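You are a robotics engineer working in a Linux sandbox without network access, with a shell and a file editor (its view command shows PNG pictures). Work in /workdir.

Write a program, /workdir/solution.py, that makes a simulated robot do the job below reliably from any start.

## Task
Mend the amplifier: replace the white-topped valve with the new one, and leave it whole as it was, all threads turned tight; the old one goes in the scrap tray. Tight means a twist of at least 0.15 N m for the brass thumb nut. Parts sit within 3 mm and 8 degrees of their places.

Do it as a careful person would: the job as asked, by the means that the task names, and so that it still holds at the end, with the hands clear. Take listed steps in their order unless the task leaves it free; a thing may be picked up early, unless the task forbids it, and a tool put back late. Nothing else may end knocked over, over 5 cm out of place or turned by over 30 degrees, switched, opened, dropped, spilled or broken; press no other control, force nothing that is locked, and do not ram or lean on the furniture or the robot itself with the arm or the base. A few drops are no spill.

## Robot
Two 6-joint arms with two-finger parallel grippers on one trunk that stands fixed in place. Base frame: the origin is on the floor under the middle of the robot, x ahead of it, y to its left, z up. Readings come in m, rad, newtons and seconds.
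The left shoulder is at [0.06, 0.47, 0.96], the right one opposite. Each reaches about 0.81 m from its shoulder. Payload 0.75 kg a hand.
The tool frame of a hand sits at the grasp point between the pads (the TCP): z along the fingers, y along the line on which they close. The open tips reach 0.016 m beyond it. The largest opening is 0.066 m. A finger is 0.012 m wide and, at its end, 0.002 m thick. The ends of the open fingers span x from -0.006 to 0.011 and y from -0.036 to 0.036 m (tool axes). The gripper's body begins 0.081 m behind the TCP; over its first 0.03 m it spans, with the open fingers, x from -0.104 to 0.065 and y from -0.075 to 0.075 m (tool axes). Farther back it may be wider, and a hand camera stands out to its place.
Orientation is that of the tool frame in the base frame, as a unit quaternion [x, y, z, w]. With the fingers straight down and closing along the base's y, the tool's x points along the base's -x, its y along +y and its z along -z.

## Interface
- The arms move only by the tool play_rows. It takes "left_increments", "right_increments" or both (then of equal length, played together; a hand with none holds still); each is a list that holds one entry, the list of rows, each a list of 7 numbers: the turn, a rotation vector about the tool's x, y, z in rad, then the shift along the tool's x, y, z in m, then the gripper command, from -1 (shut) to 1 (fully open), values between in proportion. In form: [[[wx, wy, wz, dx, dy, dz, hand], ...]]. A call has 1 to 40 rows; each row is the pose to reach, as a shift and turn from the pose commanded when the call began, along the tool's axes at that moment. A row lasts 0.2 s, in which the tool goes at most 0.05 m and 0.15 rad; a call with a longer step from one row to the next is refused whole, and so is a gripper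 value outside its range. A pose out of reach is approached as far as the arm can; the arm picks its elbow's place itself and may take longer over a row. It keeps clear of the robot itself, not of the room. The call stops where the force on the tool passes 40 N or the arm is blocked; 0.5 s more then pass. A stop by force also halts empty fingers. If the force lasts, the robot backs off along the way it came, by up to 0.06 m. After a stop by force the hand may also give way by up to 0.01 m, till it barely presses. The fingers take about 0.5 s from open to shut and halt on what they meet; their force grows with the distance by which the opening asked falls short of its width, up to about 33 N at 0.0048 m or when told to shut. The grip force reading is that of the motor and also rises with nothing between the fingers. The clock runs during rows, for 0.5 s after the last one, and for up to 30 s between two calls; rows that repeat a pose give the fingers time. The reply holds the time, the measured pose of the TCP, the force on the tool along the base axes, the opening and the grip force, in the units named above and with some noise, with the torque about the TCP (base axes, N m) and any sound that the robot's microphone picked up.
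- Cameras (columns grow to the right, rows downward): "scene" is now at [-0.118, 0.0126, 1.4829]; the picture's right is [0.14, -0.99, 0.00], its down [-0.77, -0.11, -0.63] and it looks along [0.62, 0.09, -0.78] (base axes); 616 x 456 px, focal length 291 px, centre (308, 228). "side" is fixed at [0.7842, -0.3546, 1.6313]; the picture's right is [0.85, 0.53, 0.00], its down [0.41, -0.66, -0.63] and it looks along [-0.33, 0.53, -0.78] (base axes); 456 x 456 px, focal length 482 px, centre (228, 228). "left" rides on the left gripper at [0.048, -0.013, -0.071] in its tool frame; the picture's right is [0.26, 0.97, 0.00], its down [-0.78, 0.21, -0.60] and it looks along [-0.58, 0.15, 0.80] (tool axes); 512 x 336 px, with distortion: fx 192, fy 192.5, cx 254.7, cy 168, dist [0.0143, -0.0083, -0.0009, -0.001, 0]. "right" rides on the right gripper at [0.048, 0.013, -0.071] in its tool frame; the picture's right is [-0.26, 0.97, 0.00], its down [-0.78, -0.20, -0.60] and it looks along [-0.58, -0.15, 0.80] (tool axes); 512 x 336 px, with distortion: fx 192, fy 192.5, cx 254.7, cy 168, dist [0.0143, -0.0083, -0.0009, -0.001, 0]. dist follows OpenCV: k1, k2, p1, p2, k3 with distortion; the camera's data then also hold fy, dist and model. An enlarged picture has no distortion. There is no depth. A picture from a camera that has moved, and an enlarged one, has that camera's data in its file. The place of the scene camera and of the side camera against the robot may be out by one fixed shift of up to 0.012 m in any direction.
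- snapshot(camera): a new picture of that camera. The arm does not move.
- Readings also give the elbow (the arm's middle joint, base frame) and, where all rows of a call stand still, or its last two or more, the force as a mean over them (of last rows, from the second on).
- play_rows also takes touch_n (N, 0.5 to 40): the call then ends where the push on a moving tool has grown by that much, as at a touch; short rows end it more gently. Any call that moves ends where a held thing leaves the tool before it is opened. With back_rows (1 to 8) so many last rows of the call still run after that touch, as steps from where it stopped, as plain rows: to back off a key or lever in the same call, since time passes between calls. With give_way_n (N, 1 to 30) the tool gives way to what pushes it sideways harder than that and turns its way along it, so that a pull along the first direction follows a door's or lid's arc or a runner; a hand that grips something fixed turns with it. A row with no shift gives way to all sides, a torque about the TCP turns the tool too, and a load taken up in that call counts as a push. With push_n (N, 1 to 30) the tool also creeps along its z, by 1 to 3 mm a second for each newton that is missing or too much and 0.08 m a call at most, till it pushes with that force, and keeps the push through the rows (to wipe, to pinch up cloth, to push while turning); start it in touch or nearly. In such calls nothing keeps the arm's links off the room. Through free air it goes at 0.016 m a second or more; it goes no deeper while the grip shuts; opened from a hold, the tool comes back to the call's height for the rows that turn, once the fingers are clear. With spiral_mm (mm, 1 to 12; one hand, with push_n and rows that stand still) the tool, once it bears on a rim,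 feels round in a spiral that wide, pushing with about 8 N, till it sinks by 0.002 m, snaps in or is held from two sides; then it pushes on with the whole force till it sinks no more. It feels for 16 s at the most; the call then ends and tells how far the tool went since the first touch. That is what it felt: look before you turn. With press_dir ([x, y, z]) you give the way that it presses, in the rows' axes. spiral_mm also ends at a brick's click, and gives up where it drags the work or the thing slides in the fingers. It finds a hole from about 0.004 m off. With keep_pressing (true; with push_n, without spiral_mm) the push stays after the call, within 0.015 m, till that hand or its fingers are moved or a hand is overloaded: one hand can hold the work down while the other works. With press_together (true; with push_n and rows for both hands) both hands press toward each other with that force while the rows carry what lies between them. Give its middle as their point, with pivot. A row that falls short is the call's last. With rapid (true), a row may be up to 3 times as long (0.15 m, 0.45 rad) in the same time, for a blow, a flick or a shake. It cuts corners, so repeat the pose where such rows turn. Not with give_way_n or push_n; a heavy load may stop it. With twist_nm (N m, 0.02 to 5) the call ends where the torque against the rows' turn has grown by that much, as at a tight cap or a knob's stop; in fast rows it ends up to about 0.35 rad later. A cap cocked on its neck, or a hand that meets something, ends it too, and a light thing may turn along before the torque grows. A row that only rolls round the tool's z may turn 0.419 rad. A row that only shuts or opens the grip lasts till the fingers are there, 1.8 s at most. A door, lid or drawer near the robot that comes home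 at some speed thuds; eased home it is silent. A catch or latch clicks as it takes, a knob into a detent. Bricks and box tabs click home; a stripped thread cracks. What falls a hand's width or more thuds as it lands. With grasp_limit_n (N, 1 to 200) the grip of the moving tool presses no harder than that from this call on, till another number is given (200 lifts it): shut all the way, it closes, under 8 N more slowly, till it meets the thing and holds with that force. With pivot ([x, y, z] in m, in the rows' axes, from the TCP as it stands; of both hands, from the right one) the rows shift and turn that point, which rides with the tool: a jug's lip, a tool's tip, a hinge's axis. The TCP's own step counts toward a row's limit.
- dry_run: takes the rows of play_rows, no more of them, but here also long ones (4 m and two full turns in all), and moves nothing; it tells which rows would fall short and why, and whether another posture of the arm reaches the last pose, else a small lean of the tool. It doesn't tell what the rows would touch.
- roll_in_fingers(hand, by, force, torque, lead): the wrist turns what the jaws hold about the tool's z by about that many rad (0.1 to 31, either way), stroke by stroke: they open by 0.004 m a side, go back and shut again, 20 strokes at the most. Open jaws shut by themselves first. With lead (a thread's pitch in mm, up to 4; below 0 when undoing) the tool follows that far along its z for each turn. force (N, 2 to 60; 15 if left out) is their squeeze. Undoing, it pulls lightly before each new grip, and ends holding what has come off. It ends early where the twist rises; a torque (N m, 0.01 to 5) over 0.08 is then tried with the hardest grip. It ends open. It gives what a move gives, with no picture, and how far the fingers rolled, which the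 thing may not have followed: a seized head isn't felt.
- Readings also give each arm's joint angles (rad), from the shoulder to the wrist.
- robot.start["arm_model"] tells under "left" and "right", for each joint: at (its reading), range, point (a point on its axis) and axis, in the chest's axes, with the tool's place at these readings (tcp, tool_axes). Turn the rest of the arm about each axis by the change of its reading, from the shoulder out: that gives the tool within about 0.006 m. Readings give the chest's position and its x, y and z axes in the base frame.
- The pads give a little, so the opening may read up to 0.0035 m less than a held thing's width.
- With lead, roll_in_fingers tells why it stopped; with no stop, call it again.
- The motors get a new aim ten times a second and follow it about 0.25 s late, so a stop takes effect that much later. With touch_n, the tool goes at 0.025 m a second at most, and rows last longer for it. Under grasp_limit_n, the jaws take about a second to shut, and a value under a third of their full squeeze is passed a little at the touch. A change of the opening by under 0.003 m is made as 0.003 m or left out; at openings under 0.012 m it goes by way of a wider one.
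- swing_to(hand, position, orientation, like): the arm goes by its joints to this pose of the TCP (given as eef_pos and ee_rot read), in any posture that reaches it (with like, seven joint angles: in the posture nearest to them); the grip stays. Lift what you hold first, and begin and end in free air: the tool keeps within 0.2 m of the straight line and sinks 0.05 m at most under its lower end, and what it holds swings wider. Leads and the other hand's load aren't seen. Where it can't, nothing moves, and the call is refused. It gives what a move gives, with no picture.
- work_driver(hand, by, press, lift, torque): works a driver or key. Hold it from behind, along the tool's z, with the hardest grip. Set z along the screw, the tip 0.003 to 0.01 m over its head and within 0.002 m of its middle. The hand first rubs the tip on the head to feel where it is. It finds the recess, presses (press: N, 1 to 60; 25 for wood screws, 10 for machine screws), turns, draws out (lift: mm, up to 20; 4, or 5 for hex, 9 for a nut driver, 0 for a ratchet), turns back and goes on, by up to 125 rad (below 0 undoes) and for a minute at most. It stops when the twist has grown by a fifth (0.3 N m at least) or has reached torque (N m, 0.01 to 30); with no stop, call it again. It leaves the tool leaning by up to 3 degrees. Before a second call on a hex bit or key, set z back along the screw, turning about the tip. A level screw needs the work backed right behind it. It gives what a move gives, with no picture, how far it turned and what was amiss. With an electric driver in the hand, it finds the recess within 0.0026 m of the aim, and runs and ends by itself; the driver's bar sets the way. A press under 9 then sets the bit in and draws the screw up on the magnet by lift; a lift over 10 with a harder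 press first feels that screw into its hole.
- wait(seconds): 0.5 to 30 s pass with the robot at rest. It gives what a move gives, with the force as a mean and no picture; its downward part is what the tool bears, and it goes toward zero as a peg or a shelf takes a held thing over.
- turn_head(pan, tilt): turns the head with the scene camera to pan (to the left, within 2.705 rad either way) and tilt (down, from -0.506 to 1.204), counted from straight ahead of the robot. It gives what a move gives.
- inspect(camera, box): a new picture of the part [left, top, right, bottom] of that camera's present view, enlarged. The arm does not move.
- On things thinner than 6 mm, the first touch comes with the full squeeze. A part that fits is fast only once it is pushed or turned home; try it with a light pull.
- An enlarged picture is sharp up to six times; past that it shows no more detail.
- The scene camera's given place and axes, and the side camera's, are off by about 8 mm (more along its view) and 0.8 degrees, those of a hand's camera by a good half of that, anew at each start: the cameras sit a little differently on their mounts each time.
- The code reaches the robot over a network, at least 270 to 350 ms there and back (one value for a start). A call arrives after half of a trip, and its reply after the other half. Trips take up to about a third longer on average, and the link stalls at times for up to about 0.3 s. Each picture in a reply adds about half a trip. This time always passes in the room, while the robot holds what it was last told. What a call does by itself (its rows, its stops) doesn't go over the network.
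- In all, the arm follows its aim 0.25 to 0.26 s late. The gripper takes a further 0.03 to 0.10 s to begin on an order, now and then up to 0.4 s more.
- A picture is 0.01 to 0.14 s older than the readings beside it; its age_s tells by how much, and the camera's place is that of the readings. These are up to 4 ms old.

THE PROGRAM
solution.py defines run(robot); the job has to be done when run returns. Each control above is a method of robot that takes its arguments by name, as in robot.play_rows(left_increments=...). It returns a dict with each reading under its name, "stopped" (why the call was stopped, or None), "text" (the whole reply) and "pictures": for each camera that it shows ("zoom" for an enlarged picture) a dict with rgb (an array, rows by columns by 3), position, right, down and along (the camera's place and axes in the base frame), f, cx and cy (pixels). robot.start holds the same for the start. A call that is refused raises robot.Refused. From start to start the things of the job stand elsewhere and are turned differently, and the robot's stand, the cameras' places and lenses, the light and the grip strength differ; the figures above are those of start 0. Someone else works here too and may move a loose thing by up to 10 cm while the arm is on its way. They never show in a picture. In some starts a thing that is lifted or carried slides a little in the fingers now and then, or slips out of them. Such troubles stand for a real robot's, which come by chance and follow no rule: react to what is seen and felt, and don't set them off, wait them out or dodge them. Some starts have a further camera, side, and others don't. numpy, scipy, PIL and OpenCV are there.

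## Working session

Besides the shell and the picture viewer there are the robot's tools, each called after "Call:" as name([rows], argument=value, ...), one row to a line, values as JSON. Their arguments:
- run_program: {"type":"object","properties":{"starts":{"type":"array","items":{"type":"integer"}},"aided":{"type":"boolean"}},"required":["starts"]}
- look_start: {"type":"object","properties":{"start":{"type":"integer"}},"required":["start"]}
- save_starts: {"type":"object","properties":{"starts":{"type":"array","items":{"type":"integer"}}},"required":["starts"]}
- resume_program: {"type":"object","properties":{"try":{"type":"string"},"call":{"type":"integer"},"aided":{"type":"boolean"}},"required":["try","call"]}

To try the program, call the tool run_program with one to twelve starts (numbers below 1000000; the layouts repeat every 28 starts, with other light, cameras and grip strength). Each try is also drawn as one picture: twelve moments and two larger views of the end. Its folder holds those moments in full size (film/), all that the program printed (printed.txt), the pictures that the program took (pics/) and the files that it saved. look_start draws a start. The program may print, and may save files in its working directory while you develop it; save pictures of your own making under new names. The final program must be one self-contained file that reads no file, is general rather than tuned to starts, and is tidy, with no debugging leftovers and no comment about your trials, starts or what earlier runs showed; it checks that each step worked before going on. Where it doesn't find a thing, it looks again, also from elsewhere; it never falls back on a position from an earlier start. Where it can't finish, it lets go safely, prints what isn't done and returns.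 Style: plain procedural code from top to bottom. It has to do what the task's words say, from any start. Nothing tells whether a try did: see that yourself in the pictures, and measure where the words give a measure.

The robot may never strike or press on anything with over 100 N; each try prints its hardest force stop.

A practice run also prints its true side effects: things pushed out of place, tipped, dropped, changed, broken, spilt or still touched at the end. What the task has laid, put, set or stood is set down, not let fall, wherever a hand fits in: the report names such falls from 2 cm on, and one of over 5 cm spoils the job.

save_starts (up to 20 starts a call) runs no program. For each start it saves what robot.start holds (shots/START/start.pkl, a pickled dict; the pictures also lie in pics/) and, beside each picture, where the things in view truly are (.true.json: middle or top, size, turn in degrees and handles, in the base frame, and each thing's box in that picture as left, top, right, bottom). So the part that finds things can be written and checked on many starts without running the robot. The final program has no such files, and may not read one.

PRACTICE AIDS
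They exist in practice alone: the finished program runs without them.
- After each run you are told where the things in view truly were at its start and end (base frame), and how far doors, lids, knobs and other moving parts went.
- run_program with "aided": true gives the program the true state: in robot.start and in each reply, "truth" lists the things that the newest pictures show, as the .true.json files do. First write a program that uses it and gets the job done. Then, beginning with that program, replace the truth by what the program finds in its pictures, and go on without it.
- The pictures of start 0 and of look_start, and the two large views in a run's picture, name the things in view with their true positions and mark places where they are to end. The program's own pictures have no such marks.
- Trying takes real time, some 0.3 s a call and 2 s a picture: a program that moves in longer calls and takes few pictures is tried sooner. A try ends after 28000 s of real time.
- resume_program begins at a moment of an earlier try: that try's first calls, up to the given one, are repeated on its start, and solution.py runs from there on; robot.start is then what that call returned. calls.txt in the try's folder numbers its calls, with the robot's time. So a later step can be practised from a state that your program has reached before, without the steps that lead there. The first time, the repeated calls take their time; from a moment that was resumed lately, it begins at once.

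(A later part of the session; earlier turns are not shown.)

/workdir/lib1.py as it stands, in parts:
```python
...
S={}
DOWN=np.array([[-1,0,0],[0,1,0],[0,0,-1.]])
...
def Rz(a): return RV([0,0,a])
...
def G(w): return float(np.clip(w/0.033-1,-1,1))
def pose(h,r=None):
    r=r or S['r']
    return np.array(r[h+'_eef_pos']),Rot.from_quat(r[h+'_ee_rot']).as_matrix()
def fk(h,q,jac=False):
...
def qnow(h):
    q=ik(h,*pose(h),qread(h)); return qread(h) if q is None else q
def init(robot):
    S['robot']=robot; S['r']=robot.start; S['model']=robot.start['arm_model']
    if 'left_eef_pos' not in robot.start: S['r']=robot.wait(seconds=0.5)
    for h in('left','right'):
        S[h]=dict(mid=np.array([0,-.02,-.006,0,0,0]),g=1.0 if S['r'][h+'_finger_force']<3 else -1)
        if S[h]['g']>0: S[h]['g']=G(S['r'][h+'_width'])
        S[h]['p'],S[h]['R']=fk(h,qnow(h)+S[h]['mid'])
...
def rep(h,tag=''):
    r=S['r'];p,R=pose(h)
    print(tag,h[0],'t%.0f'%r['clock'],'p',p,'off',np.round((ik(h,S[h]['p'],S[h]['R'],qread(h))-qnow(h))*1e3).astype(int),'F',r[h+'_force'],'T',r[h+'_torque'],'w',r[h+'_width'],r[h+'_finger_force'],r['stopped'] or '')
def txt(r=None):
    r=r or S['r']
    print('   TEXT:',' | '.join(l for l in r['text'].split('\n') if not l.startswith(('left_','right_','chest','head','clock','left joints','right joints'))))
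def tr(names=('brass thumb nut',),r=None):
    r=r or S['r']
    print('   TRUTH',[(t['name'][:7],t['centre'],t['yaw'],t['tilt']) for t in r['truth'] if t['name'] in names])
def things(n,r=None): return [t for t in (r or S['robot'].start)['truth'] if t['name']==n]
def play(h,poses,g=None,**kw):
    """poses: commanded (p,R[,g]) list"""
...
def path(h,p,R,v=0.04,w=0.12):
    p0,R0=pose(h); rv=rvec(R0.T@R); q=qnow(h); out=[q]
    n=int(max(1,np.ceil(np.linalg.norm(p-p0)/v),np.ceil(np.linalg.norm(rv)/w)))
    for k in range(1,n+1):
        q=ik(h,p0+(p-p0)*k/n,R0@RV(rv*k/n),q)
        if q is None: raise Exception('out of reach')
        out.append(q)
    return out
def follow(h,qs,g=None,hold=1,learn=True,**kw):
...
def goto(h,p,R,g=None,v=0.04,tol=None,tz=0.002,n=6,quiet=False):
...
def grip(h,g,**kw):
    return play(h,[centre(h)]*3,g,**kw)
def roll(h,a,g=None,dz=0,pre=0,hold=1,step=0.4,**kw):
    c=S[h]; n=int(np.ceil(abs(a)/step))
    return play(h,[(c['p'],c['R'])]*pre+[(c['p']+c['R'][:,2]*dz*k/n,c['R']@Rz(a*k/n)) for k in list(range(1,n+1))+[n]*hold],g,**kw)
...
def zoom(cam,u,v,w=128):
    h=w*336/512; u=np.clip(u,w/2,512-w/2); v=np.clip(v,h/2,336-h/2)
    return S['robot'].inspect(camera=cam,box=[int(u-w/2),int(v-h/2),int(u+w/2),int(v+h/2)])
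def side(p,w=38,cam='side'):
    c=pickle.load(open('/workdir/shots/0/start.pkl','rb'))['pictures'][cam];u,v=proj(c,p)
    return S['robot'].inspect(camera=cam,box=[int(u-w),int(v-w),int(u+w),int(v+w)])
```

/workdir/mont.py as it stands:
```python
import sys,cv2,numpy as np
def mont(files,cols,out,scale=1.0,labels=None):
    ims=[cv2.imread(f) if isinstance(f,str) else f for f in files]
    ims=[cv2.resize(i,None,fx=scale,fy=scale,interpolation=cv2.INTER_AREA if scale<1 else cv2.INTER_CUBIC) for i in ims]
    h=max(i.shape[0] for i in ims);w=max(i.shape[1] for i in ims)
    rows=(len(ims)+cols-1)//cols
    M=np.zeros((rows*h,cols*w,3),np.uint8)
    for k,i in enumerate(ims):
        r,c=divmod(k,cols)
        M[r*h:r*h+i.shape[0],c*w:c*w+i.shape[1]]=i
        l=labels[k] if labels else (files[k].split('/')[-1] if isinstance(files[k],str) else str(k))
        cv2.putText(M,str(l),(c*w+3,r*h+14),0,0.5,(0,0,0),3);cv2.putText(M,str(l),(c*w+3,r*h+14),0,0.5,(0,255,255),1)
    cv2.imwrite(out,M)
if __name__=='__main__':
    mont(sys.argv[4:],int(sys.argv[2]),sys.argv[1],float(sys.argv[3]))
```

View /workdir/v/a.png

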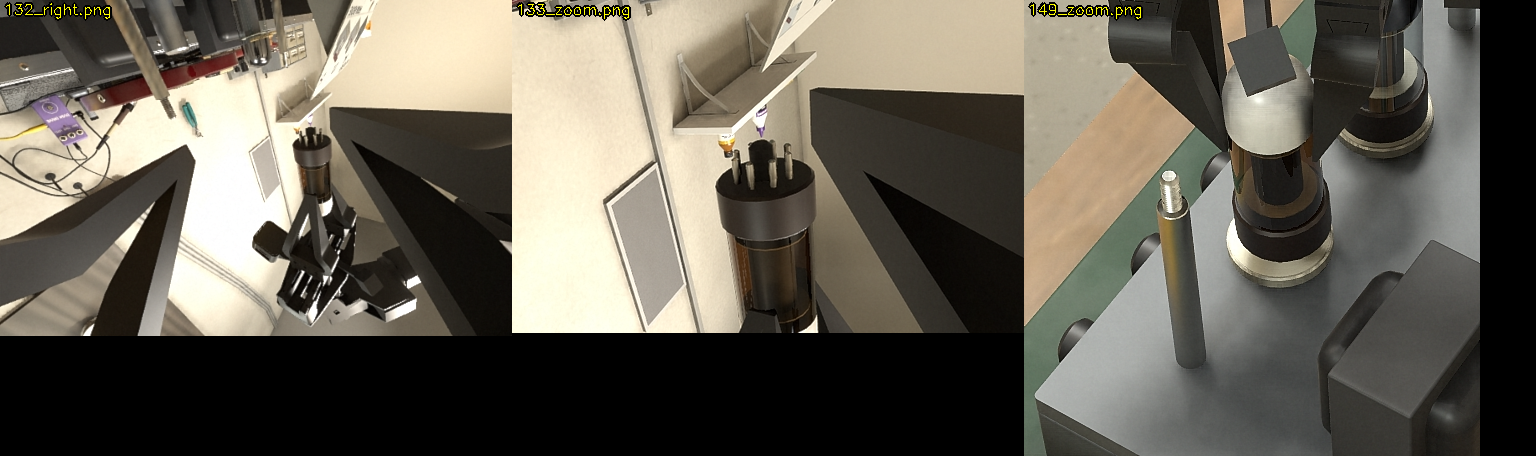

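```bash
cd /workdir; cat > exp.py <<'E'
def run(robot):
    init(robot); h='left'
    for yaw,dx,dy in ((90,0.002,0),(112,0,0),(135,0,0),(180,0,0),(0,0,0),(100,0,0)):
        R=Rz(np.radians(yaw))@DOWN
        P=np.array([0.4287+dx,0.1088+dy,0.911])
        goto(h,P+[0,0,0.03],R); goto(h,P+[0,0,0.015],R,v=0.005,tol=0.0008,quiet=True); tr(['white-topped valve'])
        c=S[h]
        play(h,[(c['p'],c['R'])]*10,push_n=6,spiral_mm=4); txt(); rep(h,f'yaw {yaw} {dx} {dy}'); tr(['white-topped valve'])
        c['p'],c['R']=fk(h,qnow(h)+c['mid']+[0,0.025,0.005,0,0,0])
        goto(h,pose(h)[0]+[0,0,0.03],R,v=0.005)
E
cat lib1.py exp.py > solution.py
```

```text
(no output)
```

Call:
resume_program(try="013_start0", call=100, aided=true)

```text
start 0: the program ran to its end; ended at 394 s after 39 calls; force stops 0; side effects: va worn is still touched; picture: runs/015_start0/film.png
truly, at the start (base frame, m): retainer bar middle [0.43, 0.14, 0.928], turned -90.0 degrees; valve middle [0.43, 0.172, 0.882], turned -90.0 degrees; valve middle [0.563, -0.112, 0.806], turned -53.0 degrees; brass thumb nut middle [0.43, 0.225, 0.939], turned -90.0 degrees; brass thumb nut middle [0.43, 0.055, 0.939], turned -90.0 degrees; white-topped valve middle [0.43, 0.108, 0.882], turned -90.0 degrees; scrap top [0.4, -0.07, 0.796], turned -90.0 degrees; scrap tray middle [0.4, -0.07, 0.807], turned -90.0 degrees; amplifier chassis middle [0.464, 0.14, 0.865], turned -90.0 degrees; service work board middle [0.46, 0.13, 0.793], turned -90.0 degrees
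truly, at the end (base frame, m): retainer bar middle [0.461, 0.315, 0.796], turned 180.0 degrees; valve middle [0.43, 0.172, 0.882], turned -90.0 degrees; valve middle [0.563, -0.112, 0.806], turned -53.0 degrees; brass thumb nut middle [0.387, 0.36, 0.799], turned -157.0 degrees; brass thumb nut middle [0.441, 0.359, 0.799], turned -157.0 degrees; white-topped valve middle [0.422, 0.112, 0.902], turned -130.0 degrees; scrap top [0.4, -0.07, 0.796], turned -90.0 degrees; amplifier chassis middle [0.464, 0.14, 0.865], turned -90.0 degrees; service work board middle [0.46, 0.13, 0.793], turned -90.0 degrees; scrap tray middle [0.4, -0.07, 0.807], turned -90.0 degrees; guitar blend knob middle [0.723, 0.212, 0.889], turned to 300.0 degrees (shut 0.0, open 300.0); cavity cover middle [0.753, 0.19, 0.932], turned -90.0 degrees; yellow guitar plug middle [0.659, -0.125, 0.787], turned 62.0 degrees; guitar tone knob middle [0.772, 0.155, 0.888], turned to 300.0 degrees (shut 0.0, open 300.0); lithium cell middle [0.65, -0.23, 0.819], turned -10.0 degrees; lithium cell middle [0.65, -0.29, 0.819], turned 30.0 degrees
truly, parts that move: guitar blend knob turns from 0 (shut) to 300 (open) degrees: 300 at the start, 300 to 300 on the way, 300 at the end; guitar tone knob turns from 0 (shut) to 300 (open) degrees: 300 at the start, 300 to 300 on the way, 300 at the end
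the shoulder); short by 0.005 m and 0.14 rad)
   TRUTH [('white-t', [0.444, 0.119, 0.919], -62.0, 21)]
   TEXT: the left tool went since the first touch: [0.0022, 0.001, -0.011] | stopped in row 10 (left hand): it sank and bears again, or is held from two sides; the commanded pose is now the measured one
   TEXT: the left tool went since the first touch: [0.0022, 0.001, -0.011] | stopped in row 10 (left hand): it sank and bears again, or is held from two sides; the commanded pose is now the measured one
yaw 180 0 0 l t355 p [0.4524 0.1134 0.9028] off [0 0 0 0 0 0] F [0.1, 0.0, 0.2] T [-0.04, -0.02, 0.01] w 0.027 30.4 stopped in row 10 (left hand): it sank and bears again, or is held from two sides; the commanded pose is now the measured one
   TRUTH [('white-t', [0.449, 0.118, 0.884], -65.0, 36)]
   TEXT: left hand out of reach, approached as far as the arm can: row 1 (row 1: joint 6 at its end (1 is at the shoulder); short by 0.008 m and 0.105 rad)
   TRUTH [('white-t', [0.438, 0.11, 0.909], 159.0, 42)]
   TEXT: the left tool went since the first touch: [-0.0015, -0.0001, -0.0072] | stopped in row 10 (left hand): it sank and bears again, or is held from two sides; the commanded pose is now the measured one
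   TEXT: the left tool went since the first touch: [-0.0015, -0.0001, -0.0072] | stopped in row 10 (left hand): it sank and bears again, or is held from two sides; the commanded pose is now the measured one
yaw 0 0 0 l t370 p [0.4285 0.1075 0.8909] off [0 0 0 0 0 0] F [1.2, 0.5, -0.6] T [-0.13, -0.04, 0.0] w 0.027 30.6 stopped in row 10 (left hand): it sank and bears again, or is held from two sides; the commanded pose is now the measured one
   TRUTH [('white-t', [0.439, 0.108, 0.875], 154.0, 54)]
   TRUTH [('white-t', [0.428, 0.119, 0.909], -104.0, 54)]
   TEXT: the left tool went since the first touch: [-0.0081, -0.004, -0.0244] | stopped in row 10 (left hand): it sank and bears again, or is held from two sides; the commanded pose is now the measured one
   TEXT: the left tool went since the first touch: [-0.0081, -0.004, -0.0244] | stopped in row 10 (left hand): it sank and bears again, or is held from two sides; the commanded pose is now the measured one
yaw 100 0 0 l t391 p [0.4218 0.103  0.8697] off [0 0 0 0 0 0] F [5.4, -5.9, 2.5] T [0.24, 0.28, 0.01] w 0.027 31.1 stopped in row 10 (left hand): it sank and bears again, or is held from two sides; the commanded pose is now the measured one
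   TRUTH [('white-t', [0.421, 0.114, 0.862], -150.0, 84)]
```

```bash
cd /workdir; d=$(ls -d runs/* | tail -1); head -n 12 $d/printed.txt | cut -c1-400
```

```text
   TRUTH [('white-t', [0.432, 0.108, 0.898], -95.0, 1)]
   TEXT: the left tool went since the first touch: [-0.0005, -0.0085, -0.0028]
yaw 90 0.002 0 l t283 p [0.4326 0.0985 0.9191] off [-16 -15 -65   8 118 -22] F [13.3, -11.2, 18.8] T [0.19, 0.0, 0.0] w 0.0272 31.8 
   TRUTH [('white-t', [0.435, 0.098, 0.894], -99.0, 5)]
   TRUTH [('white-t', [0.43, 0.109, 0.899], -78.0, 4)]
   TEXT: the left tool went since the first touch: [-0.0039, -0.0006, -0.011] | stopped in row 10 (left hand): it sank and bears again, or is held from two sides; the commanded pose is now the measured one
   TEXT: the left tool went since the first touch: [-0.0039, -0.0006, -0.011] | stopped in row 10 (left hand): it sank and bears again, or is held from two sides; the commanded pose is now the measured one
yaw 112 0 0 l t297 p [0.4247 0.1079 0.9079] off [0 0 0 0 0 0] F [-3.2, 3.4, 2.2] T [-0.23, 0.01, -0.01] w 0.027 31.1 stopped in row 10 (left hand): it sank and bears again, or is held from two sides; the commanded pose is now the measured one
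   TRUTH [('white-t', [0.428, 0.107, 0.883], -80.0, 4)]
   TEXT: left hand out of reach, approached as far as the arm can: row 4 (row 4: joint 6 at its end (1 is at the shoulder); short by 0.001 m and 0.07 rad)
   TEXT: left hand out of reach, approached as far as the arm can: row 2 (row 2: joint 6 at its end (1 is at the shoulder); short by 0.005 m and 0.035 rad)
   TEXT: left hand out of reach, approached as far as the arm can: row 1 (row 1: joint 6 at its end (1 is at the shoulder); short by 0.012 m and 0.07 rad)
```

```bash
cd /workdir
cat > exp.py <<'E'
def run(robot):
    init(robot); h='left'
    R=Rz(np.radians(90))@DOWN
    P=np.array([0.4287,0.1088,0.911])
    for k in range(4):
        goto(h,P+[0,0,0.03],R); goto(h,P+[0,0,0.014],R,v=0.005,tol=0.0005,quiet=True); tr(['white-topped valve'])
        follow(h,path(h,P+[0,0,0.005],R,v=0.003),learn=False); rep(h); tr(['white-topped valve'])
        if pose(h)[0][2]<0.919: break
    follow(h,path(h,P,R,v=0.003),learn=False)
    grip(h,G(0.045)); goto(h,P-[0,0,0.015],R,v=0.005,tol=0.001); grip(h,-1); robot.snapshot(camera=h)
    for k in range(6):
        roll(h,0.5); rep(h); tr(['white-topped valve'])
    zoom(h,255,140,256)
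    R=pose(h)[1]; P=pose(h)[0]
    goto(h,P+[0,0,0.016],R,v=0.003,tol=0.001); tr(['white-topped valve']); zoom(h,255,120,170); side([0.43,0.108,0.89])
    follow(h,path(h,P,R,v=0.003),learn=False); rep(h); tr(['white-topped valve'])
E
cat lib1.py exp.py > solution.py
```

```text
(no output)
```

Call:
resume_program(try="013_start0", call=100, aided=true)

```text
start 0: the program ran to its end; ended at 299 s after 28 calls; force stops 0; side effects: va worn is still touched; picture: runs/016_start0/film.png
truly, at the start (base frame, m): retainer bar middle [0.43, 0.14, 0.928], turned -90.0 degrees; valve middle [0.43, 0.172, 0.882], turned -90.0 degrees; valve middle [0.563, -0.112, 0.806], turned -53.0 degrees; brass thumb nut middle [0.43, 0.225, 0.939], turned -90.0 degrees; brass thumb nut middle [0.43, 0.055, 0.939], turned -90.0 degrees; white-topped valve middle [0.43, 0.108, 0.882], turned -90.0 degrees; scrap top [0.4, -0.07, 0.796], turned -90.0 degrees; scrap tray middle [0.4, -0.07, 0.807], turned -90.0 degrees; amplifier chassis middle [0.464, 0.14, 0.865], turned -90.0 degrees; service work board middle [0.46, 0.13, 0.793], turned -90.0 degrees
truly, at the end (base frame, m): retainer bar middle [0.461, 0.315, 0.796], turned 180.0 degrees; valve middle [0.43, 0.172, 0.882], turned -90.0 degrees; valve middle [0.563, -0.112, 0.806], turned -53.0 degrees; brass thumb nut middle [0.387, 0.36, 0.799], turned -157.0 degrees; brass thumb nut middle [0.441, 0.359, 0.799], turned -157.0 degrees; white-topped valve middle [0.429, 0.108, 0.886], turned 98.0 degrees; scrap top [0.4, -0.07, 0.796], turned -90.0 degrees; amplifier chassis middle [0.464, 0.14, 0.865], turned -90.0 degrees; service work board middle [0.46, 0.13, 0.793], turned -90.0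 degrees; scrap tray middle [0.4, -0.07, 0.807], turned -90.0 degrees; guitar blend knob middle [0.723, 0.212, 0.889], turned to 300.0 degrees (shut 0.0, open 300.0); cavity cover middle [0.753, 0.19, 0.932], turned -90.0 degrees; yellow guitar plug middle [0.659, -0.125, 0.787], turned 62.0 degrees; guitar tone knob middle [0.772, 0.155, 0.888], turned to 300.0 degrees (shut 0.0, open 300.0); lithium cell middle [0.65, -0.23, 0.819], turned -10.0 degrees; lithium cell middle [0.65, -0.29, 0.819], turned 30.0 degrees
truly, parts that move: guitar blend knob turns from 0 (shut) to 300 (open) degrees: 300 at the start, 300 to 300 on the way, 300 at the end; guitar tone knob turns from 0 (shut) to 300 (open) degrees: 300 at the start, 300 to 300 on the way, 300 at the end
   TRUTH [('white-t', [0.43, 0.108, 0.896], -90.0, 1)]
 l t266 p [0.4305 0.1077 0.9215] off [-1 14 12 -2 -5  1] F [9.3, -10.3, 18.0] T [0.27, 0.41, -0.05] w 0.0277 32.6 
   TRUTH [('white-t', [0.432, 0.107, 0.894], -90.0, 1)]
   TRUTH [('white-t', [0.43, 0.108, 0.898], -90.0, 1)]
 l t274 p [0.4278 0.109  0.9167] off [ 1  8  8 -2 -6  3] F [2.7, -2.5, 5.0] T [0.2, 0.21, 0.04] w 0.0277 33.3 
   TRUTH [('white-t', [0.43, 0.108, 0.889], -90.0, 0)]
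  goto [[0.7, 0.5, 0.5]] [0.7 0.5 0.5] [-0.1 -0.1 -0.2]
 l t283 p [0.4288 0.1089 0.8951] off [  2 -16   0   2   4   6] F [2.6, -4.0, -1.9] T [0.17, -0.01, 0.01] w 0.0275 33.2 
   TRUTH [('white-t', [0.429, 0.108, 0.884], -119.0, 0)]
 l t284 p [0.4295 0.1082 0.8965] off [  1 -16   5   2   2  -9] F [-0.8, 1.2, -4.1] T [-0.18, -0.16, 0.09] w 0.0275 33.2 
   TRUTH [('white-t', [0.43, 0.108, 0.885], -147.0, 1)]
 l t286 p [0.4292 0.1073 0.8966] off [  0 -15   3   2   6  -8] F [4.7, -4.2, -1.7] T [-0.02, -0.03, 0.04] w 0.0275 32.7 
   TRUTH [('white-t', [0.429, 0.108, 0.885], -176.0, 1)]
 l t287 p [0.4291 0.1065 0.8968] off [  0 -14   3  -1   9  -4] F [10.5, -10.3, 0.4] T [0.08, 0.05, 0.04] w 0.0275 33.0 
   TRUTH [('white-t', [0.429, 0.108, 0.886], 155.0, 1)]
 l t289 p [0.4281 0.1065 0.897 ] off [ -2 -14   3   0   4  -2] F [5.9, -7.1, -0.5] T [0.02, 0.06, 0.03] w 0.0275 32.9 
   TRUTH [('white-t', [0.429, 0.108, 0.886], 126.0, 1)]
 l t290 p [0.4276 0.1064 0.8971] off [ -2 -13   2  -2   5  -2] F [-4.6, 4.3, -2.9] T [-0.28, -0.23, 0.03] w 0.0275 33.1 
   TRUTH [('white-t', [0.429, 0.109, 0.886], 97.0, 1)]
  goto [[1.3, -1.1, 1.6], [-0.9, 1.0, -2.3], [0.1, -0.7, 1.5]] [ 0.1 -0.7  1.5] [-0.2 -0.   0.2]
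   TRUTH [('white-t', [0.429, 0.109, 0.9], 97.0, 1)]
 l t299 p [0.4278 0.1061 0.8969] off [-1  4  7  2 -3  0] F [0.7, -0.8, 4.6] T [0.23, 0.15, -0.02] w 0.0275 33.0 
   TRUTH [('white-t', [0.429, 0.108, 0.886], 98.0, 1)]
```

```bash
cd /workdir; d=$(ls -d runs/* | tail -1); head -n 6 $d/printed.txt | cut -c1-190; python3 mont.py v/a.png 4 0.9 $(ls $d/pics/*.png | tail -n 4)
cat > exp.py <<'E'
def keep(r,tag):
    k=list(r['pictures'])[0]
    S['log'].append(dict(tag=tag,pic=r['pictures'][k],r={a:b for a,b in S['r'].items() if a not in('pictures','text','truth')}))
def run(robot):
    init(robot); S['log']=[]
    bar=np.array(things('retainer bar')[0]['centre'])
    goto('right',[0.30,-0.35,1.05],DOWN); 
    goto('left',[0.30,0.25,1.12],DOWN)
    for h in('left','right'):
        for w in(0.066,0.044,0.024):
            grip(h,G(w)); keep(zoom(h,256,190,300),f'fingers {h}')
        grip(h,1)
    h='left'
    for yaw,d in ((0,[-0.04,0.02,0.14]),(0,[-0.02,0.02,0.08]),(90,[-0.02,0.02,0.08]),(-90,[-0.02,0.02,0.08]),(-180,[-0.02,0.02,0.08]),(0,[0,0.085,0.05]),(-90,[0,0.085,0.05])):
        if yaw==0 and d[1]>0.05: goto(h,bar+d,Rz(-1.5)@DOWN)
        if yaw==-90 and d[1]<0.05: goto(h,bar+d,DOWN)
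        goto(h,bar+d,Rz(np.radians(yaw))@DOWN)
        keep(robot.snapshot(camera=h),f'amp {yaw}'); keep(zoom(h,256,110,300),f'ampz {yaw}')
    goto(h,[0.30,0.25,1.12],DOWN)
    h='right'
    for P in ([0.36,-0.16,1.02],[0.44,-0.17,0.98]):
        goto(h,P,DOWN); keep(robot.snapshot(camera=h),'right'); keep(zoom(h,256,110,300),'rightz')
    pickle.dump((robot.start['truth'],S['log']),open('log.pkl','wb'))
E
cat lib1.py exp.py > solution.py
```

```text
   TRUTH [('white-t', [0.43, 0.108, 0.896], -90.0, 1)]
 l t266 p [0.4305 0.1077 0.9215] off [-1 14 12 -2 -5  1] F [9.3, -10.3, 18.0] T [0.27, 0.41, -0.05] w 0.0277 32.6 
   TRUTH [('white-t', [0.432, 0.107, 0.894], -90.0, 1)]
   TRUTH [('white-t', [0.43, 0.108, 0.898], -90.0, 1)]
 l t274 p [0.4278 0.109  0.9167] off [ 1  8  8 -2 -6  3] F [2.7, -2.5, 5.0] T [0.2, 0.21, 0.04] w 0.0277 33.3 
   TRUTH [('white-t', [0.43, 0.108, 0.889], -90.0, 0)]
```

View /workdir/v/a.png

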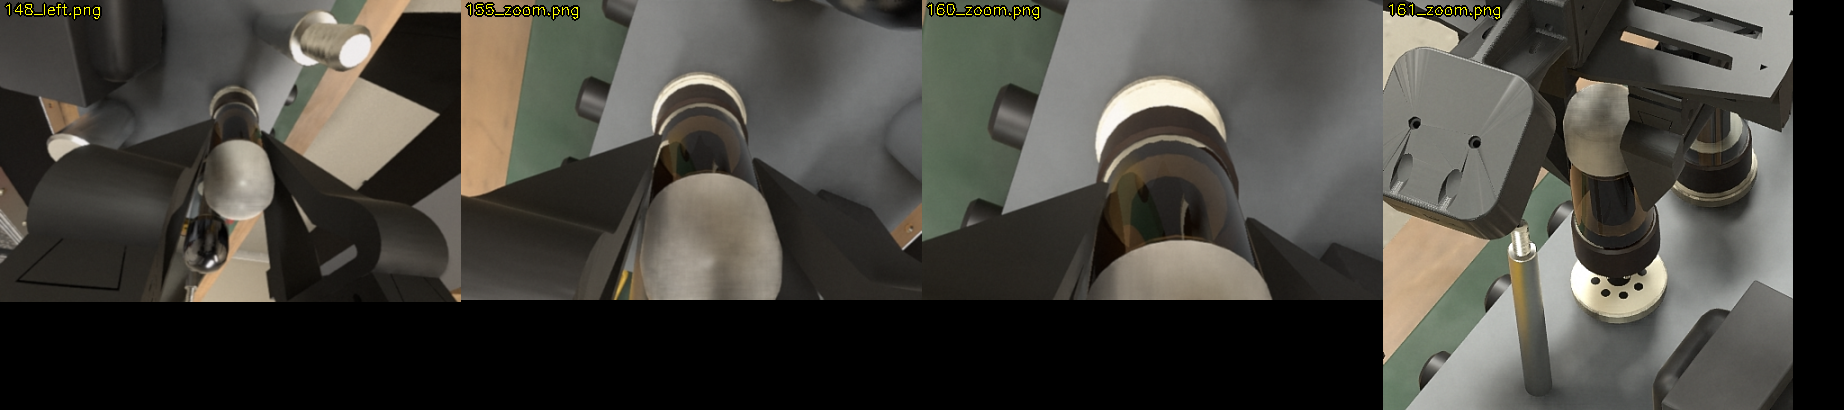

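```bash
cd /workdir && echo ------- && cat lib1.py && echo ------- && cat exp.py && ls
```

```text
-------
import numpy as np, cv2, pickle, time
from scipy.spatial.transform import Rotation as Rot
np.set_printoptions(precision=4,suppress=True,linewidth=200)
S={}
DOWN=np.array([[-1,0,0],[0,1,0],[0,0,-1.]])
UP=np.array([0,0,1.])
JJ=[0,1,3,4,5,6]
def RV(v): return Rot.from_rotvec(v).as_matrix()
def Rz(a): return RV([0,0,a])
def rvec(R): return Rot.from_matrix(R).as_rotvec()
def G(w): return float(np.clip(w/0.033-1,-1,1))
def pose(h,r=None):
    r=r or S['r']
    return np.array(r[h+'_eef_pos']),Rot.from_quat(r[h+'_ee_rot']).as_matrix()
def fk(h,q,jac=False):
    m=S['model'][h]
    R=np.eye(3);t=np.zeros(3);ax=[];pt=[]
    for k,j in enumerate(JJ):
        a=np.array(m['axis'][j]);a/=np.linalg.norm(a);p=np.array(m['point'][j])
        ax.append(R@a);pt.append(R@p+t)
        Rj=RV(a*(q[k]-m['at'][j])); t=t+R@(p-Rj@p); R=R@Rj
    p=R@m['tcp']+t; Rt=R@Rot.from_matrix(np.array(m['tool_axes']).T).as_matrix()
    if jac: return p+[0,0,.96],Rt,np.array([[*np.cross(a,p-o),*a] for a,o in zip(ax,pt)]).T
    return p+[0,0,.96],Rt
def ik(h,p,R,q):
    q=np.array(q,float)
    for i in range(60):
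        p0,R0,J=fk(h,q,True)
        e=np.r_[p-p0,rvec(R@R0.T)]
        if np.linalg.norm(e)<1e-5: return q
        d=np.linalg.solve(J.T@J+1e-6*np.eye(6),J.T@e); q+=d*min(1,0.3/np.abs(d).max())
    return None
def qread(h): return np.array(S['r'][h+'_joint angles'])[JJ]
def qnow(h):
    q=ik(h,*pose(h),qread(h)); return qread(h) if q is None else q
def init(robot):
    S['robot']=robot; S['r']=robot.start; S['model']=robot.start['arm_model']
    if 'left_eef_pos' not in robot.start: S['r']=robot.wait(seconds=0.5)
    for h in('left','right'):
        S[h]=dict(mid=np.array([0,-.02,-.006,0,0,0]),g=1.0 if S['r'][h+'_finger_force']<3 else -1)
        if S[h]['g']>0: S[h]['g']=G(S['r'][h+'_width'])
        S[h]['p'],S[h]['R']=fk(h,qnow(h)+S[h]['mid'])
def half(h):
    p,R=pose(h); rad=np.linalg.norm((p-0.1*R[:,2])[:2]-[.06,.47 if h=='left' else -.47])
    return np.array([.0025,.017+(rad-.39)*.035,.007,.002,.003,.003])
def rep(h,tag=''):
    r=S['r'];p,R=pose(h)
    print(tag,h[0],'t%.0f'%r['clock'],'p',p,'off',np.round((ik(h,S[h]['p'],S[h]['R'],qread(h))-qnow(h))*1e3).astype(int),'F',r[h+'_force'],'T',r[h+'_torque'],'w',r[h+'_width'],r[h+'_finger_force'],r['stopped'] or '')
def txt(r=None):
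    r=r or S['r']
    print('   TEXT:',' | '.join(l for l in r['text'].split('\n') if not l.startswith(('left_','right_','chest','head','clock','left joints','right joints'))))
def tr(names=('brass thumb nut',),r=None):
    r=r or S['r']
    print('   TRUTH',[(t['name'][:7],t['centre'],t['yaw'],t['tilt']) for t in r['truth'] if t['name'] in names])
def things(n,r=None): return [t for t in (r or S['robot'].start)['truth'] if t['name']==n]
def play(h,poses,g=None,**kw):
    """poses: commanded (p,R[,g]) list"""
    c=S[h]; g=c['g'] if g is None else g; rows=[]; last=np.zeros(3)
    for P in poses:
        rv=rvec(c['R'].T@P[1]); a=np.linalg.norm(rv)
        if a>1e-6:
            rv=min((rv*(1+k*2*np.pi/a) for k in(-1,0,1)),key=lambda v:np.linalg.norm(v-last))
        last=rv
        rows.append([float(x) for x in (*rv,*(c['R'].T@(P[0]-c['p'])),P[2] if len(P)>2 else g)])
    S['r']=r=S['robot'].play_rows(**{h+'_increments':[rows]},**kw)
    c['g']=rows[-1][6]
    if r['stopped'] or 'out of reach' in r['text']:
        txt()
        c['p'],c['R']=pose(h)
    else: c['p'],c['R']=poses[-1][:2]
    return r
def path(h,p,R,v=0.04,w=0.12):
    p0,R0=pose(h); rv=rvec(R0.T@R); q=qnow(h); out=[q]
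    n=int(max(1,np.ceil(np.linalg.norm(p-p0)/v),np.ceil(np.linalg.norm(rv)/w)))
    for k in range(1,n+1):
        q=ik(h,p0+(p-p0)*k/n,R0@RV(rv*k/n),q)
        if q is None: raise Exception('out of reach')
        out.append(q)
    return out
def follow(h,qs,g=None,hold=1,learn=True,**kw):
    c=S[h]; hf=half(h); q0=qs[0]; poses=[]
    off=ik(h,c['p'],c['R'],q0)-q0
    tot=np.abs(qs[-1]-q0); s=np.zeros(6)
    for a,b in zip(qs,qs[1:]):
        s=np.where(np.abs(b-a)>np.minimum(0.0015,np.where(tot>0.0015,0.3*tot/len(qs),1)),np.sign(b-a),0)
        want=np.where(s!=0,c['mid']+s*hf,np.clip(off,c['mid']-0.5*hf,c['mid']+0.5*hf))
        off=want
        poses.append(fk(h,b+off))
    poses+=[poses[-1]]*hold
    out=[];pp=(c['p'],c['R'])
    for P in poses:
        rv=rvec(pp[1].T@P[1]); m=int(max(1,np.ceil(np.linalg.norm(P[0]-pp[0])/0.049),np.ceil(np.linalg.norm(rv)/0.148)))
        out+=[(pp[0]+(P[0]-pp[0])*k/m,pp[1]@RV(rv*k/m)) for k in range(1,m+1)]; pp=P
    for i in range(0,len(out),40):
        r=play(h,out[i:i+40],g,**kw)
        if r['stopped']: return r
    if learn:
        q=qnow(h); qc=ik(h,c['p'],c['R'],q)
        if qc is not None:
            off=qc-q; moved=(np.abs(q-q0)>0.003)&(s!=0)&(np.sign(q-q0)==s)
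            c['mid']=np.where(moved,c['mid']+0.7*(off-s*hf-c['mid']),np.clip(c['mid'],off-hf,off+hf))
    return r
def goto(h,p,R,g=None,v=0.04,tol=None,tz=0.002,n=6,quiet=False):
    p=np.array(p,float)
    follow(h,path(h,p,R,v),g)
    es=[]
    for i in range(n if tol else 0):
        p0,R0=pose(h); e=p-p0; er=rvec(R@R0.T); es.append(np.round(e*1e3,1).tolist())
        if np.linalg.norm(e[:2])<tol and abs(e[2])<tz and np.linalg.norm(er)<0.025: break
        q=qnow(h); J=fk(h,q,True)[2]
        W=np.diag([1,1,1,.05,.05,.05]); lam=np.diag([.01,.03,.08,.03,.01,.003])
        dq=np.linalg.lstsq(np.vstack([W@J,lam]),np.r_[W@np.r_[e,er],np.zeros(6)],rcond=None)[0]
        follow(h,[q,q+dq])
    if tol and not quiet: print('  goto',es,np.round((p-pose(h)[0])*1e3,1),np.round(np.degrees(rvec(R@pose(h)[1].T)),1))
def centre(h):
    return fk(h,qnow(h)+S[h]['mid'])
def grip(h,g,**kw):
    return play(h,[centre(h)]*3,g,**kw)
def roll(h,a,g=None,dz=0,pre=0,hold=1,step=0.4,**kw):
    c=S[h]; n=int(np.ceil(abs(a)/step))
    return play(h,[(c['p'],c['R'])]*pre+[(c['p']+c['R'][:,2]*dz*k/n,c['R']@Rz(a*k/n)) for k in list(range(1,n+1))+[n]*hold],g,**kw)
def proj(c,p):
    d=np.array(p)-c['position']
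    return np.array([c['cx']+c['f']*(d@c['right'])/(d@c['along']),c['cy']+c['f']*(d@c['down'])/(d@c['along'])])
def zoom(cam,u,v,w=128):
    h=w*336/512; u=np.clip(u,w/2,512-w/2); v=np.clip(v,h/2,336-h/2)
    return S['robot'].inspect(camera=cam,box=[int(u-w/2),int(v-h/2),int(u+w/2),int(v+h/2)])
def side(p,w=38,cam='side'):
    c=pickle.load(open('/workdir/shots/0/start.pkl','rb'))['pictures'][cam];u,v=proj(c,p)
    return S['robot'].inspect(camera=cam,box=[int(u-w),int(v-w),int(u+w),int(v+w)])
-------
def keep(r,tag):
    k=list(r['pictures'])[0]
    S['log'].append(dict(tag=tag,pic=r['pictures'][k],r={a:b for a,b in S['r'].items() if a not in('pictures','text','truth')}))
def run(robot):
    init(robot); S['log']=[]
    bar=np.array(things('retainer bar')[0]['centre'])
    goto('right',[0.30,-0.35,1.05],DOWN); 
    goto('left',[0.30,0.25,1.12],DOWN)
    for h in('left','right'):
        for w in(0.066,0.044,0.024):
            grip(h,G(w)); keep(zoom(h,256,190,300),f'fingers {h}')
        grip(h,1)
    h='left'
    for yaw,d in ((0,[-0.04,0.02,0.14]),(0,[-0.02,0.02,0.08]),(90,[-0.02,0.02,0.08]),(-90,[-0.02,0.02,0.08]),(-180,[-0.02,0.02,0.08]),(0,[0,0.085,0.05]),(-90,[0,0.085,0.05])):
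        if yaw==0 and d[1]>0.05: goto(h,bar+d,Rz(-1.5)@DOWN)
        if yaw==-90 and d[1]<0.05: goto(h,bar+d,DOWN)
        goto(h,bar+d,Rz(np.radians(yaw))@DOWN)
        keep(robot.snapshot(camera=h),f'amp {yaw}'); keep(zoom(h,256,110,300),f'ampz {yaw}')
    goto(h,[0.30,0.25,1.12],DOWN)
    h='right'
    for P in ([0.36,-0.16,1.02],[0.44,-0.17,0.98]):
        goto(h,P,DOWN); keep(robot.snapshot(camera=h),'right'); keep(zoom(h,256,110,300),'rightz')
    pickle.dump((robot.start['truth'],S['log']),open('log.pkl','wb'))
ana.py
exp.py
lib0.py
lib1.py
mont.py
pics
plot.py
runs
shots
show.py
solution.py
start0
v
```

View /workdir/start0/pics/000_scene.png

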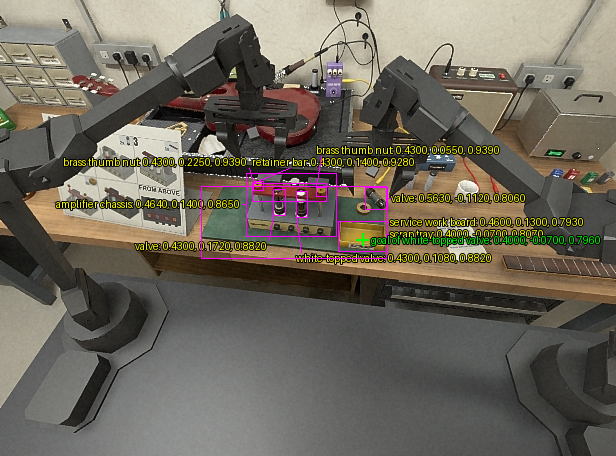

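```bash
cd /workdir && cat lib1.py exp.py > solution.py && cat mont.py && python3 - <<'E'
import pickle
for s in range(28):
    d=pickle.load(open(f'shots/{s}/start.pkl','rb'))
    import json,glob
    f=sorted(glob.glob(f'shots/{s}/**/*.true.json',recursive=True))
    T={}
    for x in f:
        j=json.load(open(x))
        for t in (j if isinstance(j,list) else j.get('things',j.get('truth',[]))):
            T[(t['name'],tuple(t['centre']))]=t
    out=[]
    for (n,c),t in T.items():
        if n in('retainer bar','scrap tray') or (n=='valve' and abs(c[2]-.882)>.003): out.append(f"{n[:5]} {c} y{t['yaw']} t{t['tilt']}")
    print(s,list(d['pictures']),' | '.join(sorted(out)))
E
```

```text
import sys,cv2,numpy as np
def mont(files,cols,out,scale=1.0,labels=None):
    ims=[cv2.imread(f) if isinstance(f,str) else f for f in files]
    ims=[cv2.resize(i,None,fx=scale,fy=scale,interpolation=cv2.INTER_AREA if scale<1 else cv2.INTER_CUBIC) for i in ims]
    h=max(i.shape[0] for i in ims);w=max(i.shape[1] for i in ims)
    rows=(len(ims)+cols-1)//cols
    M=np.zeros((rows*h,cols*w,3),np.uint8)
    for k,i in enumerate(ims):
        r,c=divmod(k,cols)
        M[r*h:r*h+i.shape[0],c*w:c*w+i.shape[1]]=i
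        l=labels[k] if labels else (files[k].split('/')[-1] if isinstance(files[k],str) else str(k))
        cv2.putText(M,str(l),(c*w+3,r*h+14),0,0.5,(0,0,0),3);cv2.putText(M,str(l),(c*w+3,r*h+14),0,0.5,(0,255,255),1)
    cv2.imwrite(out,M)
if __name__=='__main__':
    mont(sys.argv[4:],int(sys.argv[2]),sys.argv[1],float(sys.argv[3]))Traceback (most recent call last):
  File "<stdin>", line 10, in <module>
KeyError: 'centre'
```

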